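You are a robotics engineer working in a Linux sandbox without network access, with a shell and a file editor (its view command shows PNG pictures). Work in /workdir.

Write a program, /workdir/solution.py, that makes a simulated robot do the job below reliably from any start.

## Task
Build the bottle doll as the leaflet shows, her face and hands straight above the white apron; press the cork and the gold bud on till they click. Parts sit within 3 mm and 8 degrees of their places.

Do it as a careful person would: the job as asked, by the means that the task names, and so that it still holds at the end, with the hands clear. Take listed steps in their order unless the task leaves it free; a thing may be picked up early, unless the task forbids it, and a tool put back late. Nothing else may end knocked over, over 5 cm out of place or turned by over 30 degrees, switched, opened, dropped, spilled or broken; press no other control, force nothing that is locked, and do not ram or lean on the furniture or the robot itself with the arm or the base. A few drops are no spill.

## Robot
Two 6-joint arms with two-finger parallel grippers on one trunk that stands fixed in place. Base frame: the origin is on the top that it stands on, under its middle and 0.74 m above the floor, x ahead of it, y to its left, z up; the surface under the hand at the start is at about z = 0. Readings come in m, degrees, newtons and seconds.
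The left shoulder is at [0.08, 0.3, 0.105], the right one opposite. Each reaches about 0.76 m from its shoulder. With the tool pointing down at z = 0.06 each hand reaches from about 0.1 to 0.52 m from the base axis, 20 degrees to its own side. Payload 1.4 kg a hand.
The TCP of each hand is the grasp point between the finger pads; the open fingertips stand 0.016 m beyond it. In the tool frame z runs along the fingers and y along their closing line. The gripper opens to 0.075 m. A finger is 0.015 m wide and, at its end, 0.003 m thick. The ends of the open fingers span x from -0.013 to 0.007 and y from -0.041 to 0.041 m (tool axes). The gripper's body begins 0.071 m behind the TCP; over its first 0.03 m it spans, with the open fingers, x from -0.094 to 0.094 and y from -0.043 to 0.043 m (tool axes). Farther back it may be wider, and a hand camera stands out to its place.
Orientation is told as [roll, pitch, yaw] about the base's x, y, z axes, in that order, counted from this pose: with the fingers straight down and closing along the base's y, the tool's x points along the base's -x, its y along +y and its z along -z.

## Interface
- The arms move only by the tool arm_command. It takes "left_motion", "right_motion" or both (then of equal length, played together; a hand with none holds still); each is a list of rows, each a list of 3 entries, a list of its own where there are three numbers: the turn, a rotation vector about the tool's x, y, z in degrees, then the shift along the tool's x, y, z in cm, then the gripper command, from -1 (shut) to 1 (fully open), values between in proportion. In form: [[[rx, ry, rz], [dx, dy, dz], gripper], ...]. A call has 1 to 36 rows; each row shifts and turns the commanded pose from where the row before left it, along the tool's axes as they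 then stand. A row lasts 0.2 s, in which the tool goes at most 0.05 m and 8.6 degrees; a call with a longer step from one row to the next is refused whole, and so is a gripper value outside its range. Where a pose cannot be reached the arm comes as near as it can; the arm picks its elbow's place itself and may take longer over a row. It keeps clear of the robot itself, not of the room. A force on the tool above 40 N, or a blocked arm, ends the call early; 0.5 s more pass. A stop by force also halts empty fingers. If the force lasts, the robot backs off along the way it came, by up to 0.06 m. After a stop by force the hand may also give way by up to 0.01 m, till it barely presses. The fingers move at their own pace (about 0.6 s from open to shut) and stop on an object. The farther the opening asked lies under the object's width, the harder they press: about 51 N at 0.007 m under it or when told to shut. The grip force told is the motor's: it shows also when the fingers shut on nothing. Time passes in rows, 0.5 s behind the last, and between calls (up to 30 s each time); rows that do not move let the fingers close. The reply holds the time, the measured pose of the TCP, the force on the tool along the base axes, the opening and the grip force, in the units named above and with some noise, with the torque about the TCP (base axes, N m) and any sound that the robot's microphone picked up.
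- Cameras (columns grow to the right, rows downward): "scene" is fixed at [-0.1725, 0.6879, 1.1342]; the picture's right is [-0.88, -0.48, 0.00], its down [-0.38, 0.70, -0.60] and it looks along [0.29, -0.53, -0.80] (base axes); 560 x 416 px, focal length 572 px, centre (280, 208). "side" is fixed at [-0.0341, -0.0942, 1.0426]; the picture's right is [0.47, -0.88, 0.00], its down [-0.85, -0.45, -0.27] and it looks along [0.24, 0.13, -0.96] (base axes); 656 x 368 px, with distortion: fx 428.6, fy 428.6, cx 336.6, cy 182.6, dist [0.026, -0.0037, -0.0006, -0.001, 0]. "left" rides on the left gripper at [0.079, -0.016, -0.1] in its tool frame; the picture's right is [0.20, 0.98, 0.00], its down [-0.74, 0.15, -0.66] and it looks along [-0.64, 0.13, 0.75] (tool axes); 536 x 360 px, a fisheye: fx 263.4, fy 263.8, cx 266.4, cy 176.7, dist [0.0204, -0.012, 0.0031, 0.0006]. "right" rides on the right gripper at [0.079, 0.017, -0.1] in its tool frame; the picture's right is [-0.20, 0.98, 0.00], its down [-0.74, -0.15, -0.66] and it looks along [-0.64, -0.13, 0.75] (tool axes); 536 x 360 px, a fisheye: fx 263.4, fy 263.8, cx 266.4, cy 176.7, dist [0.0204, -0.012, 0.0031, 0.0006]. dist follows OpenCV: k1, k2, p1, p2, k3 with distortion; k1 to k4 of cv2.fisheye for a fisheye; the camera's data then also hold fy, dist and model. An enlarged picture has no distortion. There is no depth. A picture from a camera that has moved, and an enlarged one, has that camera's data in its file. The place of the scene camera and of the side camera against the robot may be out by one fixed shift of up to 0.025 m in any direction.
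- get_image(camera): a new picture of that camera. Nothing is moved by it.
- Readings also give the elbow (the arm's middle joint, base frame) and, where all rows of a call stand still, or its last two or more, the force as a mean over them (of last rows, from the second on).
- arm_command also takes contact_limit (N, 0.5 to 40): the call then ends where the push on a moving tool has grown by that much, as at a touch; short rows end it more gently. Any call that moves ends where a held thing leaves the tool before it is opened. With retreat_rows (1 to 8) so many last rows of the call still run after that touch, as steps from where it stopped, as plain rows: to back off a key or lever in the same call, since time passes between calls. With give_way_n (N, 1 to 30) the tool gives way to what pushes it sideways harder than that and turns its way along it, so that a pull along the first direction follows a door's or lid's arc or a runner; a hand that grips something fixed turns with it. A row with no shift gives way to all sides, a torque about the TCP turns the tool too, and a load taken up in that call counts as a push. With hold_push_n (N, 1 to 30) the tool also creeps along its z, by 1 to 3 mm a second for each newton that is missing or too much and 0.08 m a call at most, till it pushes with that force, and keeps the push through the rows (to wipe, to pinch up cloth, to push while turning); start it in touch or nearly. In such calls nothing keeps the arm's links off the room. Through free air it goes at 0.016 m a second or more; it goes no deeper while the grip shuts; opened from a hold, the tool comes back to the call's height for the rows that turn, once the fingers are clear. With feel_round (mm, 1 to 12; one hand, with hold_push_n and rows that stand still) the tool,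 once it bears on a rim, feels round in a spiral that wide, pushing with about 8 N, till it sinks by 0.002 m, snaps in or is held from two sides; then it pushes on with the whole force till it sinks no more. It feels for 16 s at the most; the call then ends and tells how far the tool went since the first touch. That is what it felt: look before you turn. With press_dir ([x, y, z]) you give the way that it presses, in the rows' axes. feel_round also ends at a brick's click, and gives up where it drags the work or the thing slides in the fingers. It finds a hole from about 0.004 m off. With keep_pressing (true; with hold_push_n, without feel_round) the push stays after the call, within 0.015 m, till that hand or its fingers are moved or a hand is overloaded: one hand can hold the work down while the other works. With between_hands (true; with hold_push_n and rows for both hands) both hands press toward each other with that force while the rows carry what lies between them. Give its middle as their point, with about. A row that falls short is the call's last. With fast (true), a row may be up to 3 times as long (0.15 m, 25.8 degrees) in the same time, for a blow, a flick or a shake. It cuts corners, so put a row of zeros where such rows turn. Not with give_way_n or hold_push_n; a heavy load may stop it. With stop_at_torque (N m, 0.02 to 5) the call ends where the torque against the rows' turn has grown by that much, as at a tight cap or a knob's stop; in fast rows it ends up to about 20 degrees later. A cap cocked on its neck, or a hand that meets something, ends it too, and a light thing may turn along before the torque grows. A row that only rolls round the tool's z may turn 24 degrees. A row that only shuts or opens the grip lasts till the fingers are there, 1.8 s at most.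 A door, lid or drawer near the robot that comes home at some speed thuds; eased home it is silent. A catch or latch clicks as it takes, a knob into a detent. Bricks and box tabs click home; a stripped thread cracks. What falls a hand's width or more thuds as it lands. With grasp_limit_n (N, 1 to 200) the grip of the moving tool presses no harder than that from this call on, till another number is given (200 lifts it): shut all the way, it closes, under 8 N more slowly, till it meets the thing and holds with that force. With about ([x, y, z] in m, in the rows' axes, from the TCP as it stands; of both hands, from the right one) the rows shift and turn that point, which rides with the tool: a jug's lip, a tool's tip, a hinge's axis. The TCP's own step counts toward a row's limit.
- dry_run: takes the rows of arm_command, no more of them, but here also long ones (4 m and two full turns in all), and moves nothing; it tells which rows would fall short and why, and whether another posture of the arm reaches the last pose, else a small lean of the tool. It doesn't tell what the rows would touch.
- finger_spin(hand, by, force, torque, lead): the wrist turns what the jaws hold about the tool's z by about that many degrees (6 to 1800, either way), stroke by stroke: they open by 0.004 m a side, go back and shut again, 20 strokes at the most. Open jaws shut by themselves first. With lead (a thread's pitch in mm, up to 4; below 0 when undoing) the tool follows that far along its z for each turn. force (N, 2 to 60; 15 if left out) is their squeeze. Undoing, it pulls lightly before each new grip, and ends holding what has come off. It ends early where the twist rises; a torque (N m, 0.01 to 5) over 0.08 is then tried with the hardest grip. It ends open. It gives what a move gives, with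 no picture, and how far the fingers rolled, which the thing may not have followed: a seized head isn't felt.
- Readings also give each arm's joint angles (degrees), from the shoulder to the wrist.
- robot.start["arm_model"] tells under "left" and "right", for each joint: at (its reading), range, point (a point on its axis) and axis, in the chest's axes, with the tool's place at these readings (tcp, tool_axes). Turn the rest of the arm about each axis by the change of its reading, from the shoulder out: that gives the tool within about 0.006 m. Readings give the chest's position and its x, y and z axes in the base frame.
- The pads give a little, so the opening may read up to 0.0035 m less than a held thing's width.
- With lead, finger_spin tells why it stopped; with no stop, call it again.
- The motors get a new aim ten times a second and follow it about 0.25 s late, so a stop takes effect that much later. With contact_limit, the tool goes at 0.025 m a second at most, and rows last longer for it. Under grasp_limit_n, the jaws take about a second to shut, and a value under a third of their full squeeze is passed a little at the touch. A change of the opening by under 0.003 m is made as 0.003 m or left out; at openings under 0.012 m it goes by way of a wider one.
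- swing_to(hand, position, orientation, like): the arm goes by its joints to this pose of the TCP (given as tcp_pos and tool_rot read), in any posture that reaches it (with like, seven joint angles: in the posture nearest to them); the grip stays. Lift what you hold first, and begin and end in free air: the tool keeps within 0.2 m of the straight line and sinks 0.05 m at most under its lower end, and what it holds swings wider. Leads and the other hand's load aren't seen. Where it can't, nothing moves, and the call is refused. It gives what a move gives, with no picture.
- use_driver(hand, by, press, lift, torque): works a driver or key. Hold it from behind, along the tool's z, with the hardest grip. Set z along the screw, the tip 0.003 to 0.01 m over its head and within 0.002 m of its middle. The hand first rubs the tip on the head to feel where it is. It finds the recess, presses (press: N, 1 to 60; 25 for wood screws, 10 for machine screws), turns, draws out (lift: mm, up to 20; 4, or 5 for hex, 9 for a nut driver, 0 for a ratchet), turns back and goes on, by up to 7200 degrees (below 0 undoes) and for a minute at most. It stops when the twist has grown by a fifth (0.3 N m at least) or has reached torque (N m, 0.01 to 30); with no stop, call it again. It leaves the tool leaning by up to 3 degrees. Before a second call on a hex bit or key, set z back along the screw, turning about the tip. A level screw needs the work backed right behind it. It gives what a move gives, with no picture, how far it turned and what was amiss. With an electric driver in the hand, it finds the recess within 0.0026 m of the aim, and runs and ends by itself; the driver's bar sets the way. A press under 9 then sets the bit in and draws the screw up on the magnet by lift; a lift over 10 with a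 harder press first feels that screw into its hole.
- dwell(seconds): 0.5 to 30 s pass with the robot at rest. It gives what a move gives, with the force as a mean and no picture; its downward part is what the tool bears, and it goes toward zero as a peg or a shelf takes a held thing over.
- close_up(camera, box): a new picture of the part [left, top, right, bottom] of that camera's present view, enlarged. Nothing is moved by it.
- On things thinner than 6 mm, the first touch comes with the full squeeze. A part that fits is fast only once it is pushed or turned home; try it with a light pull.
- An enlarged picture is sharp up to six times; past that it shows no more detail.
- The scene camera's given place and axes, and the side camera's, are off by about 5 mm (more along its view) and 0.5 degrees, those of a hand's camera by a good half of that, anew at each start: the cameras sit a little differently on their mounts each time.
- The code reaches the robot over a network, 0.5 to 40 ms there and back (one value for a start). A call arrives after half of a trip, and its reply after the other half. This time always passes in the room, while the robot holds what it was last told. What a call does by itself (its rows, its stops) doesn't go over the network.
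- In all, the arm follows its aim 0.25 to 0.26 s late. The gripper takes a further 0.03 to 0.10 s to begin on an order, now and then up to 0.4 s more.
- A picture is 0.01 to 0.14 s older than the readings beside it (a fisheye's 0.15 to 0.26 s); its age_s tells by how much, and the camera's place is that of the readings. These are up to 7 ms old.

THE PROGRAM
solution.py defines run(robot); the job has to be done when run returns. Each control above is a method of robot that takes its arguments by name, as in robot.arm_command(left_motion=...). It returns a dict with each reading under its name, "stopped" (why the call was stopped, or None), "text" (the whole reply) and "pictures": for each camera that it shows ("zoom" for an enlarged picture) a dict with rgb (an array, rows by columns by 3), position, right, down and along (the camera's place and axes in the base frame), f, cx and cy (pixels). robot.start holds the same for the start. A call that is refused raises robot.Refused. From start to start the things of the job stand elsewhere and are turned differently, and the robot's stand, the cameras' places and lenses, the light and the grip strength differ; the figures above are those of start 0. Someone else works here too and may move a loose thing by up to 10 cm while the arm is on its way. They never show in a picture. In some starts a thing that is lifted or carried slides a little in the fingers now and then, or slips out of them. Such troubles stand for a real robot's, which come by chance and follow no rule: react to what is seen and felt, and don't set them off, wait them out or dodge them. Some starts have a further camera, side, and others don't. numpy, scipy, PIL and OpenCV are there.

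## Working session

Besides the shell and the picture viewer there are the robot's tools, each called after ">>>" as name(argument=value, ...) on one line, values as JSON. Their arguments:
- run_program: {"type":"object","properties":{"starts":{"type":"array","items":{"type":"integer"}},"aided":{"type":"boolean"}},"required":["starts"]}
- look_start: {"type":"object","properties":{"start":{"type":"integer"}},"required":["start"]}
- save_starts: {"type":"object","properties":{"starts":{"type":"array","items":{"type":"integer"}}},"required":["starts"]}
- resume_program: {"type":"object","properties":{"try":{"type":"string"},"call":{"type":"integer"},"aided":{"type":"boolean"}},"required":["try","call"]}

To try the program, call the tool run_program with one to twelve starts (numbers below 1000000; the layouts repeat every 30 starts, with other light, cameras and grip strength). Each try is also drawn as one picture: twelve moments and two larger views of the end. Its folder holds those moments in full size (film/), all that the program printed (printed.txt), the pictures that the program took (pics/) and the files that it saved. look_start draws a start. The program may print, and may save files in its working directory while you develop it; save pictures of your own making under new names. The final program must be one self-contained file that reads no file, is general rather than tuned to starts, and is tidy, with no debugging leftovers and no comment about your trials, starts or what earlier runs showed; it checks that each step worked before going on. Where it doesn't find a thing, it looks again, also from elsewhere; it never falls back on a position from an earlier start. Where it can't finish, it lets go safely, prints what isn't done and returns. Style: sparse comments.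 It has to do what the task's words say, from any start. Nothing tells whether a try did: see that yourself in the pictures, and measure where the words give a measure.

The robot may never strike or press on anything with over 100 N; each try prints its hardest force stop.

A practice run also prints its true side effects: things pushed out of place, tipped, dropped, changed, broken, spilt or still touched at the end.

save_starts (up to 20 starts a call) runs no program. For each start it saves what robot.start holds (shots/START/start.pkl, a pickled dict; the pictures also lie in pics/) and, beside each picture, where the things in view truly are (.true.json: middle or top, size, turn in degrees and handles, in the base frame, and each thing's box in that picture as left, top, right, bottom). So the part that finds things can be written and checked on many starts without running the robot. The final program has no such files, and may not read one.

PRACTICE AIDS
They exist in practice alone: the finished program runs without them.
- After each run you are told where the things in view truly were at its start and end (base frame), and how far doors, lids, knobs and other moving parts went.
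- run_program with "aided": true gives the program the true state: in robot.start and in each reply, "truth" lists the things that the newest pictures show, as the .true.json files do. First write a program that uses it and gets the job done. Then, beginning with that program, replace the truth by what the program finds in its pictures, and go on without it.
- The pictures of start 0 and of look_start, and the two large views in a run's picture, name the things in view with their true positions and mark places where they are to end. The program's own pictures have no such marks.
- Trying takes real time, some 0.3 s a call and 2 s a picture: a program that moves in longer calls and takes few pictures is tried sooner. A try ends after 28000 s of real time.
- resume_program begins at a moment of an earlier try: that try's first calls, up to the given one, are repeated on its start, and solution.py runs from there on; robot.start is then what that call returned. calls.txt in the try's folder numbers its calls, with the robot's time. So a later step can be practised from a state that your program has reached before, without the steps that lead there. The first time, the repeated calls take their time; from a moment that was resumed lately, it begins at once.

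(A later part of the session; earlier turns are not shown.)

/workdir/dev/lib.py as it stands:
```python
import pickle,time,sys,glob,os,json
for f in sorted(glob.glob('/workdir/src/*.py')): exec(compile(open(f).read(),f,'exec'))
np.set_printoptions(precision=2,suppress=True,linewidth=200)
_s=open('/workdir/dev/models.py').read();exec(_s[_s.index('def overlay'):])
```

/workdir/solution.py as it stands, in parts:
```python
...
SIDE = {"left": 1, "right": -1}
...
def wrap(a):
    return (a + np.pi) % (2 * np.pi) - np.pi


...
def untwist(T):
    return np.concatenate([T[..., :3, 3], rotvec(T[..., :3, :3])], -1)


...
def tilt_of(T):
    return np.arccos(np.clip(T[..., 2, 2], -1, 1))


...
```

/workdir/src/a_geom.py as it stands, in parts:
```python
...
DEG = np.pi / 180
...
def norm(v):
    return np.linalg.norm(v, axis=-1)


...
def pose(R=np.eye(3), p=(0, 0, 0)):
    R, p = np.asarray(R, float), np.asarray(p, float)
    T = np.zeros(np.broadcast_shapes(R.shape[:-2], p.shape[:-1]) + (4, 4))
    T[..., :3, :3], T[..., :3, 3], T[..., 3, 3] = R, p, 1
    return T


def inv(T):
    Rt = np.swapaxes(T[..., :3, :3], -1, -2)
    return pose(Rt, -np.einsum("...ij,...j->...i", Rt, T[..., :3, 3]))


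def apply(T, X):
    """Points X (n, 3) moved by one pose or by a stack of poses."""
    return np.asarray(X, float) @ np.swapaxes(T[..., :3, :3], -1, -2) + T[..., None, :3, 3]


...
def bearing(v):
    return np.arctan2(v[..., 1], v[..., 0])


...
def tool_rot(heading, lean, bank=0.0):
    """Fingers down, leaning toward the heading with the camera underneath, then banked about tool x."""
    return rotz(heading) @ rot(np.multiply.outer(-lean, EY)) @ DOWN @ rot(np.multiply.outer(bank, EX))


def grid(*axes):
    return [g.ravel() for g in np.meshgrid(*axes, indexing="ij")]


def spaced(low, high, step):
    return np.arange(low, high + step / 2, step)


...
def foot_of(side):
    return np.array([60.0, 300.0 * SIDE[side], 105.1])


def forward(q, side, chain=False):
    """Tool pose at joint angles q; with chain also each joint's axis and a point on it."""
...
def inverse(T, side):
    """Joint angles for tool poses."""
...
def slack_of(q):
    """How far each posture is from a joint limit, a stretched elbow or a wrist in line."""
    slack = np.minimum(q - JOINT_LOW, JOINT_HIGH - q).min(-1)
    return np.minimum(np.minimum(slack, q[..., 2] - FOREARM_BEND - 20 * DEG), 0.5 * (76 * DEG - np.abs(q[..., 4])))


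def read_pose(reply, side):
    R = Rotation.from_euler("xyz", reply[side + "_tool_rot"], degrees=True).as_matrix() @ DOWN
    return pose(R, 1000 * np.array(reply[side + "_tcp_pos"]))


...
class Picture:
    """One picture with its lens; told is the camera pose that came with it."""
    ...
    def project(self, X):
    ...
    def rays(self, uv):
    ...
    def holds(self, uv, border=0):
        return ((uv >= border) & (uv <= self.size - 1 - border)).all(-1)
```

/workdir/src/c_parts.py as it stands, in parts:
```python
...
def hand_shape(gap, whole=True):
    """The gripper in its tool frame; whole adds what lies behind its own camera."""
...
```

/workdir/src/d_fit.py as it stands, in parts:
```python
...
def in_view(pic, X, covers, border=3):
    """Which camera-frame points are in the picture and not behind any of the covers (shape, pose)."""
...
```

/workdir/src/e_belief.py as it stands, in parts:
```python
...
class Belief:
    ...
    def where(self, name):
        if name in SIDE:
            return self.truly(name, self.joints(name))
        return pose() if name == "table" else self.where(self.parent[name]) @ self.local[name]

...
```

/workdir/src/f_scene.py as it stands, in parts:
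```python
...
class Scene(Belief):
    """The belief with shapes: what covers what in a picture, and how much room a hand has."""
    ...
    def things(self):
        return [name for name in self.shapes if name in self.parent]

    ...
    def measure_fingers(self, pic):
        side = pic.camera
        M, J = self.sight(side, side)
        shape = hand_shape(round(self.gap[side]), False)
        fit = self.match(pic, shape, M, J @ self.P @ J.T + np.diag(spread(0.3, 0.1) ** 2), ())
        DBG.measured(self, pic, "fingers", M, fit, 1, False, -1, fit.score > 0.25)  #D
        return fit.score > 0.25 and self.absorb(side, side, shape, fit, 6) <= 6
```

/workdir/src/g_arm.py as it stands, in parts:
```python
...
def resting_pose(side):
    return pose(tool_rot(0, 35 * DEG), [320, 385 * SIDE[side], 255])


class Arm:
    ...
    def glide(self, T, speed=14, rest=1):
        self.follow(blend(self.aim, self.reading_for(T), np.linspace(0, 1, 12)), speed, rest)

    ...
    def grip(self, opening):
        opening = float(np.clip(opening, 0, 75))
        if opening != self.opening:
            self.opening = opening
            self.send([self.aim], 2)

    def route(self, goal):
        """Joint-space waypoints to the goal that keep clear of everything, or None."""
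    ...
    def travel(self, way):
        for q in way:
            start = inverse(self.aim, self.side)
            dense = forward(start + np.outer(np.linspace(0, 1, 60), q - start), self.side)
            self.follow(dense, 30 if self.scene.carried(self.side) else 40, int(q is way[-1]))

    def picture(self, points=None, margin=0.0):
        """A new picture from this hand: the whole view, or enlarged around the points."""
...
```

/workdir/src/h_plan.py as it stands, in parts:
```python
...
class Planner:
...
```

View /workdir/start0/pics/000_scene.png

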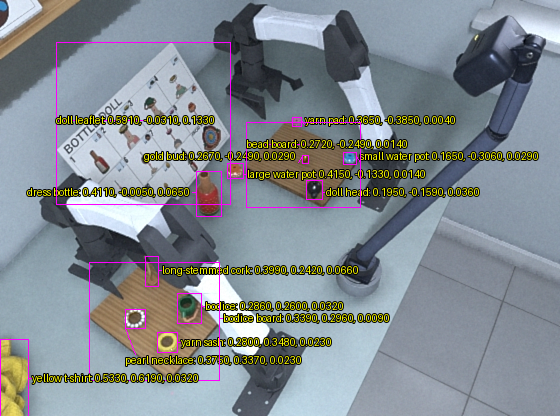

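```bash
cd /workdir && cat > dev/cover.py <<'EOF'
exec(open('/workdir/dev/lib.py').read())
st=pickle.load(open('shots/0/start.pkl','rb'))
side='right'
P=Picture(st['pictures'][side],side);mount=inv(read_pose(st,side))@P.told
hand=hand_shape(0);near=hand_shape(0,False)
uv=np.stack(grid(np.arange(0,536,4),np.arange(0,360,4)),-1)
X=P.rays(uv)*500
free=in_view(P,X,[(near,inv(mount))]).reshape(134,90).astype(np.uint8)
free=cv2.erode(free,np.ones((7,7),np.uint8),borderValue=0)
print(free.mean())
x,y,z,h,l,b=grid(spaced(160,460,40),spaced(-460,-100,40),[170,200],spaced(-120,120,20),spaced(-10,50,10),[-30,-15,0,15,30])
T=pose(tool_rot(h*DEG,l*DEG,b*DEG),np.c_[x,y,z]);q=inverse(T,side);C=apply(T,hand.V)
ok=(slack_of(q)>6*DEG)&(C[...,2].min(1)>153)&(C[...,0].max(1)<500)&(norm(C[...,:2]).min(1)>150)&(C[...,1].max(1)<20)&(np.abs(q[:,5])<100*DEG)
ok&=np.maximum(norm(C[...,:2]-foot_of(side)[:2])-90,C[...,2]-200).min(1)>0
ok&=norm(forward(q,side)[:,:3,3]-T[:,:3,3])<1
par=np.c_[x,y,z,h,l,b][ok];T=T[ok];q=q[ok];print(len(T))
gx,gy=grid(spaced(130,580,25),spaced(-530,70,25));G=np.c_[gx,gy,0*gx+15]
keep=norm(G[:,:2]-foot_of(side)[:2])>85;G=G[keep]
Q=[]
for t in T:
    cam=t@mount;Xc=apply(inv(cam),G);u=P.project(Xc);i=np.clip((u/4).astype(int),0,[133,89])
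    vis=P.holds(u)&(free[i[:,0],i[:,1]]>0);d=norm(Xc);rise=(cam[2,3]-15)/d
    Q.append(vis*np.clip((rise-0.42)/0.3,0,1)*np.clip((620-d)/200,0,1))
Q=np.array(Q);w=np.where(G[:,1]>0,0.4,1)
def val(S): return (w*(1-np.prod(1-0.8*Q[S],0))).sum()/w.sum()
for n in (3,4,5):
    S=[]
    for k in range(n):
        rest=np.prod(1-0.8*Q[S],0) if S else np.ones(len(G));S.append(int((Q@(w*rest)).argmax()))
    for it in range(4):
        for k in range(n):
            o=S[:k]+S[k+1:];S[k]=int((Q@(w*np.prod(1-0.8*Q[o],0))).argmax())
    c=Q[S].max(0);print(n,val(S),(c<0.3).mean());print(np.c_[par[S],q[S]/DEG].round(0));print(G[c<0.3][:,:2].tolist() if n>3 else '')
EOF
python3 dev/cover.py; python3 - <<'EOF'
import pickle
L=pickle.load(open('/workdir/runs/007_start14/log.pkl','rb'))
for n,k,r in L[:3]+L[6:9]:
    print(n,[x for x in r if 'left' not in x and 'right' not in x],[t['name'] for t in r.get('truth',[])][:20])
EOF
```

```text
0.6337479270315092
15601
3 0.8112377921387278 0.021231422505307854
[[ 320. -140.  200.  -40.  -10.  -15.   16.    5.   86.   82.   17.   58.]
 [ 320. -260.  200.   60.    0.   15.   22.   -3.   91.   82.  -12.  -39.]
 [ 320. -340.  200.  -20.   10.  -15.  -18.   -1.   88.   82.   15.    2.]]

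4 0.8826746511585217 0.01910828025477707
[[ 320. -140.  200.  -40.  -10.  -15.   16.    5.   86.   82.   17.   58.]
 [ 320. -260.  200.   60.    0.   15.   22.   -3.   91.   82.  -12.  -39.]
 [ 360. -300.  170.  -20.   10.    0.   -1.    7.   86.   78.   -3.   19.]
 [ 360. -460.  200.   80.  -10.   15.  -17.   -1.   93.   72.   -8.  -99.]]
[[130.0, -530.0], [130.0, -505.0], [130.0, -30.0], [130.0, -5.0], [130.0, 20.0], [130.0, 45.0], [130.0, 70.0], [155.0, -530.0], [405.0, 70.0]]
5 0.930382753070233 0.006369426751592357
[[ 320. -140.  200.  -40.  -10.  -15.   16.    5.   86.   82.   17.   58.]
 [ 320. -260.  200.   60.    0.   15.   22.   -3.   91.   82.  -12.  -39.]
 [ 320. -300.  200.  -20.   20.    0.    1.   -9.   95.   75.   -7.   20.]
 [ 360. -460.  200.   80.  -10.   15.  -17.   -1.   93.   72.   -8.  -99.]
 [ 360. -180.  200.   80.    0.   15.   33.    8.   80.   80.  -10.  -48.]]
[[130.0, -530.0], [130.0, -505.0], [405.0, 70.0]]
start ['stopped', 'text', 't', 'chest position', 'chest axes', 'truth', 'pictures', 'arm_model'] ['dress bottle', 'yarn sash', 'bodice', 'pearl necklace', 'doll head', 'yarn pad', 'large water pot', 'small water pot', 'long-stemmed cork', 'gold bud', 'bodice board', 'bead board', 'doll leaflet', 'yellow t-shirt']
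arm_command ['stopped', 'text', 't', 'chest position', 'chest axes', 'truth', 'pictures'] ['dress bottle', 'yarn sash', 'bodice', 'pearl necklace', 'doll head', 'yarn pad', 'large water pot', 'small water pot', 'long-stemmed cork', 'gold bud', 'bead board', 'bodice board', 'doll leaflet', 'yellow t-shirt']
arm_command ['stopped', 'text', 't', 'chest position', 'chest axes', 'truth', 'pictures'] ['dress bottle', 'yarn sash', 'bodice', 'pearl necklace', 'doll head', 'yarn pad', 'large water pot', 'small water pot', 'long-stemmed cork', 'gold bud', 'bead board', 'bodice board', 'yellow t-shirt', 'doll leaflet']
arm_command ['stopped', 'text', 't', 'chest position', 'chest axes', 'truth', 'pictures'] ['dress bottle', 'yarn sash', 'bodice', 'pearl necklace', 'doll head', 'yarn pad', 'large water pot', 'small water pot', 'long-stemmed cork', 'gold bud', 'bodice board', 'bead board', 'doll leaflet']
close_up ['stopped', 'text', '3.40 times; it has an f, cx and cy of its own', 'truth', 'pictures'] ['dress bottle', 'yarn sash', 'bodice', 'pearl necklace', 'doll head', 'yarn pad', 'large water pot', 'small water pot', 'long-stemmed cork', 'gold bud', 'bodice board', 'bead board', 'doll leaflet']
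arm_command ['stopped', 'text', 't', 'chest position', 'chest axes', 'truth', 'pictures'] ['dress bottle', 'yarn sash', 'bodice', 'pearl necklace', 'doll head', 'yarn pad', 'large water pot', 'small water pot', 'long-stemmed cork', 'gold bud', 'bodice board', 'bead board', 'doll leaflet']
```

```bash
cd /workdir && ls runs/007_start14 runs/007_start14/pics | head -40; head -12 runs/007_start14/calls.txt; cat runs/007_start14/pics/$(ls runs/007_start14/pics | grep zoom | grep -v true | grep json | head -1); cat dev/models.py | tail -42; du -sh runs
```

```text
runs/007_start14:
calls.txt
film
film.png
log.pkl
notes.txt
pics
printed.txt
solution.py

runs/007_start14/pics:
000_left.json
000_left.png
000_right.json
000_right.png
000_scene.json
000_scene.png
000_side.json
000_side.png
008_zoom.json
008_zoom.png
013_zoom.json
013_zoom.png
018_zoom.json
018_zoom.png
023_zoom.json
023_zoom.png
027_zoom.json
027_zoom.png
028_zoom.json
028_zoom.png
029_zoom.json
029_zoom.png
034_zoom.json
034_zoom.png
035_zoom.json
035_zoom.png
036_zoom.json
036_zoom.png
041_zoom.json
1 1.4 s arm_command
2 3.0 s arm_command
3 4.3 s arm_command
4 5.8 s arm_command
5 7.0 s arm_command
6 8.5 s arm_command
7 8.6 s close_up
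8 9.9 s arm_command
9 12.2 s arm_command
10 13.7 s arm_command
11 13.8 s close_up
12 15.1 s arm_command
{"position": [0.23, 0.2845, 0.1904], "right": [-0.2128, 0.9766, -0.0325], "down": [0.6358, 0.1637, 0.7543], "along": [0.7419, 0.1398, -0.6557], "f": 896.3, "cx": 265.4, "cy": 527.1, "age_s": 0.178}    cuts=[[p[k+i] for k in 'zxtay'] for i in '012']
    B=[]
    for s in(1,-1):
        for a,b in zip(cuts,cuts[1:]):
            B.append(np.vstack([np.array([[e,y,z],[x,y,z],[e,t,z],[x,y+1,z]])+[0,gap/2,0] for z,x,t,e,y in(a,b)])*[1,s,1])
    for s in(1,-1): B.append(box([-66,7],[s*gap/2,s*(gap/2+28)],[-72,p['z2']]))
    B.append(box([-98,7],[-43,43],[-90,-68]))
    S=Solid(B,'grey',4,0.7);S.creases=S.creases[S.creases[:,2]>-45];return S
BUILD={'fingers':fingers,'large':lambda p:pot(p,'orange'),'small':lambda p:pot(p,'blue'),'head':head,'bodice':bodice,'bottle':bottle,'cork':cork,'pad':lambda p:ring(p,'pink'),'sash':lambda p:ring(p,'yellow'),'bud':bud,'necklace':necklace}
PAR={'fingers':dict(a0=6,a1=7,a2=7,y0=0,y1=0,y2=0,z0=16,x0=-5,t0=2.5,z1=-15,x1=-31.5,t1=8,z2=-55,x2=-66,t2=27),
'large':dict(H=28,r0=11,r3=20,z3=11,k0=2.2,k1=2.2,r5=11.3,z5=22.3,r6=11.4,z6=24.5,r7=14,z7=26.3,b0=4.7,b1=5.6,b2=16,b3=17.2,h=3.3,ch=1.2),
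'small':dict(H=22,r0=8.2,r3=15,z3=8.6,k0=2.2,k1=2.2,r5=8.4,z5=17.6,r6=8.5,z6=19.3,r7=10.5,z7=20.6,b0=3.7,b1=4.4,b2=12.6,b3=13.5,h=3.3,ch=1.2),
'head':dict(R=19.5,H=36,h=3.4,ch=1,fe=18,fw=17.3,fh=17.3,ea=22,ee=3,ew=3.7,eh=2,bx=22.5,bz=17,br=9),
'bodice':dict(H=28,r0=16,r2=19,zw=19,k0=1.6,k1=2,r3=15.5,h=12.7,ch=1,x0=0,y0=19,z0=23,x1=2,y1=27,z1=17.5,x2=6,y2=33,z2=12,x3=19,y3=23,z3=7.5,x4=23.5,y4=4.3,z4=11,rs=4.6,ra=3.2,rh=4.2),
'bottle':dict(H=130,r0=26,r1=28,z1=45,k0=2,k1=4,r5=19,z5=80,z6=82,n=12,ch=1,h=8.5,c2=1,b0=0.8,b1=2.2,b2=12,b3=14,a0=36,a1=22,a2=76),
'cork':dict(H=109.5,p0=7,p1=8.3,r=12.5,t=5,s=3,s1=2,cz=1.5),
'pad':dict(r=14,H=8,h=3.4,ch=1),'sash':dict(r=20.5,H=10,h=12.7,ch=1),
'bud':dict(H=22,r0=6,r1=8,z1=6,k0=1.3,k1=1.8,r4=0.8),
'necklace':dict(r=15,H=6,h=12.7,ch=1,n=14,pr=17.8,pz=4.5,pb=4.1)}
import json,os
if os.path.exists('/workdir/dev/par.json'):
    for k,v in json.load(open('/workdir/dev/par.json')).items(): PAR[k].update(v)
TRUE={'doll head':'head','yarn pad':'pad','large water pot':'large','small water pot':'small','gold bud':'bud','dress bottle':'bottle','yarn sash':'sash','bodice':'bodice','pearl necklace':'necklace','long-stemmed cork':'cork'}
def truth_pose(t):
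    n=TRUE[t['name']];R=rotz((t['yaw']-90)*DEG);p=1000*np.array(t['centre']);z=1000*t['foot_top_z'][0]
    p[2]=18 if n=='cork' or z>10 else 0
    p-=R@{'head':[-6,0,0],'bodice':[5.5,0,0]}.get(n,[0,0,0])
    return pose(R,p)
def overlay(pic,fit,crop=None,s=1.0):
    im=np.ascontiguousarray(pic.rgb.copy())
    if fit.count:
        X,m,r,w=fit.points;u=pic.project(apply(fit.T,X))
        c=u.mean(0) if crop else pic.size/2;h=(crop or pic.size.max())/2
        if crop=='auto': pass
    else: return cv2.resize(im,(int(s*(crop or 536)),)*2)
    M=np.array([[s,0,s*(h-c[0])],[0,s,s*(h-c[1])]]);im=cv2.warpAffine(im,M,(int(2*h*s),)*2,flags=cv2.INTER_CUBIC)
    for x,ww in zip(u*s+M[:,2],w): cv2.circle(im,(int(x[0]*16),int(x[1]*16)),12,(0,255,0) if ww>0.25 else (255,0,255),-1,cv2.LINE_AA,4)
    return im
def sheet(ims,cols,out='/tmp/a.png'):
    h=max(i.shape[0] for i in ims);w=max(i.shape[1] for i in ims);M=np.zeros((h*-(-len(ims)//cols),w*cols,3),np.uint8)
    for k,i in enumerate(ims): M[k//cols*h:k//cols*h+i.shape[0],k%cols*w:k%cols*w+i.shape[1]]=i
    cv2.imwrite(out,M[...,::-1])
401M	runs
```

```bash
cd /workdir && cat > dev/debug.py <<'EOF'

import pickle, time, traceback
np.set_printoptions(precision=1, suppress=True, linewidth=220)
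TRUE = {'doll head': 'head', 'yarn pad': 'pad', 'large water pot': 'large pot', 'small water pot': 'small pot', 'gold bud': 'bud',
        'dress bottle': 'bottle', 'yarn sash': 'sash', 'bodice': 'bodice', 'pearl necklace': 'necklace', 'long-stemmed cork': 'cork',
        'bodice board': 'left board', 'bead board': 'right board', 'doll leaflet': 'leaflet'}
BBOX = {'head': [-5.8, 0, 18], 'bodice': [5.0, 0, 14], 'cork': [0, 0, 48.2], 'left board': [0, 0, 9], 'right board': [0, 0, 14],
        'leaflet': [97, 0, 133], 'bottle': [0, 0, 65], 'sash': [0, 0, 5], 'necklace': [0, 0, 4.3], 'pad': [0, 0, 4],
        'large pot': [0, 0, 14], 'small pot': [0, 0, 11], 'bud': [0, 0, 11]}


class Debug:
    def open(s, robot):
        s.r, s.Refused, s.start = robot, robot.Refused, robot.start
        s.f, s.t, s.truth, s.npic, s.meas, s.cpu0 = open('notes.txt', 'w'), 0.0, {}, 0, [], time.process_time()
        s.calls = [('start', {}, s.strip(robot.start))]
        s.fine = open('fine.txt', 'w')
        return s

    def strip(s, r):
        for t in r.get('truth', []):
            if t['name'] in TRUE:
                s.truth[TRUE[t['name']]] = t
        s.t = r.get('t', s.t)
        out = dict(r)
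        out['pictures'] = {k: {a: b for a, b in p.items() if a != 'rgb'} for k, p in r.get('pictures', {}).items()}
        return out

    def __getattr__(s, n):
        if n not in ('arm_command', 'get_image', 'close_up', 'dwell', 'dry_run'):
            raise AttributeError(n)

        def f(**k):
            r = getattr(s.r, n)(**k)
            s.calls.append((n, k, s.strip(r)))
            s.npic += n in ('get_image', 'close_up')
            odd = [x for x in r if not x.startswith(('left_', 'right_', 'chest')) and x not in ('stopped', 'text', 't', 'truth', 'pictures') and 'times;' not in x]
            if r.get('stopped') or odd:
                s.say('  reply:', r.get('stopped'), [(x, r[x]) for x in odd])
            return r
        return f

    def head(s):
        return f'[{len(s.calls) - 1} {s.t:.0f}s c{time.process_time() - s.cpu0:.0f}]'

    def say(s, *a):
        print(s.head(), *a, file=s.f, flush=True)
        s.note(*a)

    def note(s, *a):
        print(s.head(), *a, file=s.fine, flush=True)

    def off(s, scene, name):
        if name not in s.truth or name not in scene.parent:
            return ''
        t, T = s.truth[name], scene.where(name)
        d = apply(T, [BBOX[name]])[0] - 1000 * np.array(t['centre'])
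        yaw = wrap(bearing(T[:3, 0]) - (t['yaw'] + (90 if name.endswith(('board', 'leaflet')) else -90)) * DEG) / DEG
        return f"off{d} tilt {tilt_of(T) / DEG:.1f}/{t['tilt']}" + (f' dyaw {yaw:.1f}' if name in ('bottle', 'bodice', 'head', 'left board', 'right board', 'leaflet') else '')

    def measured(s, scene, pic, name, M, fit, paint, loose, surprise, seen):
        side = pic.camera
        d = untwist(inv(M) @ fit.T)
        s.note(f'   see p{s.npic} {side[0]} {name} sc {fit.score:.2f} n {fit.count} pt {paint:.2f} {"LOOSE " * loose}su {surprise:.1f} '
               f'{"" if seen else "UNSEEN "}d {norm(d[:3]):.1f} {norm(d[3:]) / DEG:.1f}', s.off(scene, name))
        back = inv(scene.where(side + ' camera'))
        s.meas.append(dict(pic=getattr(pic, 'number', s.npic), call=len(s.calls) - 1, side=side, name=name, M=M, T=fit.T, score=fit.score, count=fit.count, paint=paint,
                           seen=seen, gap=dict(scene.gap), gain=pic.gain, camera=inv(back), parent=scene.parent.get(name),
                           poses={n: back @ scene.where(n) for n in scene.things() + list(SIDE)}, truth=s.truth.get(name)))

    def close(s):
        s.say('end; pictures', s.npic)
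        pickle.dump(dict(calls=s.calls, meas=s.meas), open('log.pkl', 'wb'))


DBG = Debug()
EOF
cat > dev/build.py <<'EOF'
import sys,glob,re
mode=sys.argv[1] if len(sys.argv)>1 else 'dev'
src=''.join(open(f).read() for f in sorted(glob.glob('/workdir/src/*.py')))
if mode=='final':
    src=''.join(l for l in src.splitlines(True) if not l.rstrip().endswith('#D'))
    assert 'DBG' not in src
else:
    src+=open('/workdir/dev/debug.py').read()
    for f in sys.argv[2:]: src+='\n'+open(f).read()
    src+='''
_run = run
def run(robot):
    try:
        _run(DBG.open(robot))
    except Exception:
        DBG.say(traceback.format_exc())
        print(traceback.format_exc()[-400:])
    finally:
        DBG.close()
'''
compile(src,'solution.py','exec')
open('/workdir/solution.py','w').write(src);print(len(src.splitlines()),'lines')
EOF
cat > dev/x1.py <<'EOF'
SURVEY = [(320, 340, 20, 10, 15), (360, 460, -80, -10, -15), (320, 260, -60, 0, -15), (320, 140, 40, -10, 15)]
def run(robot):
    scene=Scene(robot.start);scene.floor=135
    arms={s:Arm(robot,scene,s) for s in SIDE};pl=Planner(scene)
    def go(a,T):
        way=a.route(T)
        if way is None: DBG.say('no route',T[:3,3]);return
        a.travel(way)
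    for s,a in arms.items():
        a.glide(pose(tool_rot(0,10*DEG),[385,300*SIDE[s],180]))
        go(a,resting_pose(s))
    for s,a in arms.items():
        g=SIDE[s]
        for k,(x,y,h,l,b) in enumerate(SURVEY):
            go(a,pose(tool_rot(g*h*DEG,l*DEG,g*b*DEG),[x,g*y,200]))
            if k==0:
                for gap in (75,42,20,0):
                    a.grip(gap)
                    pic=a.picture(np.array(apply(a.T,[[0,gap/2+5,16],[0,-gap/2-5,16],[-30,gap/2+8,-15],[-30,-gap/2-8,-15]])),8)
                    scene.measure_fingers(pic)
                    DBG.say(s,gap,scene.gap[s],untwist(inv(inv(read_pose(robot.start,s))@Picture(robot.start['pictures'][s],s).told)@scene.local[s+' camera'])*[1,1,1,57,57,57])
            a.picture()
        go(a,resting_pose(s))
EOF
python3 dev/build.py dev dev/x1.py && (nohup sh -c 'for i in $(seq 1 30); do top -b -n1 | head -12 | tail -6; sleep 5; done' > /tmp/top.txt 2>&1 &)
```

```text
1529 lines
```

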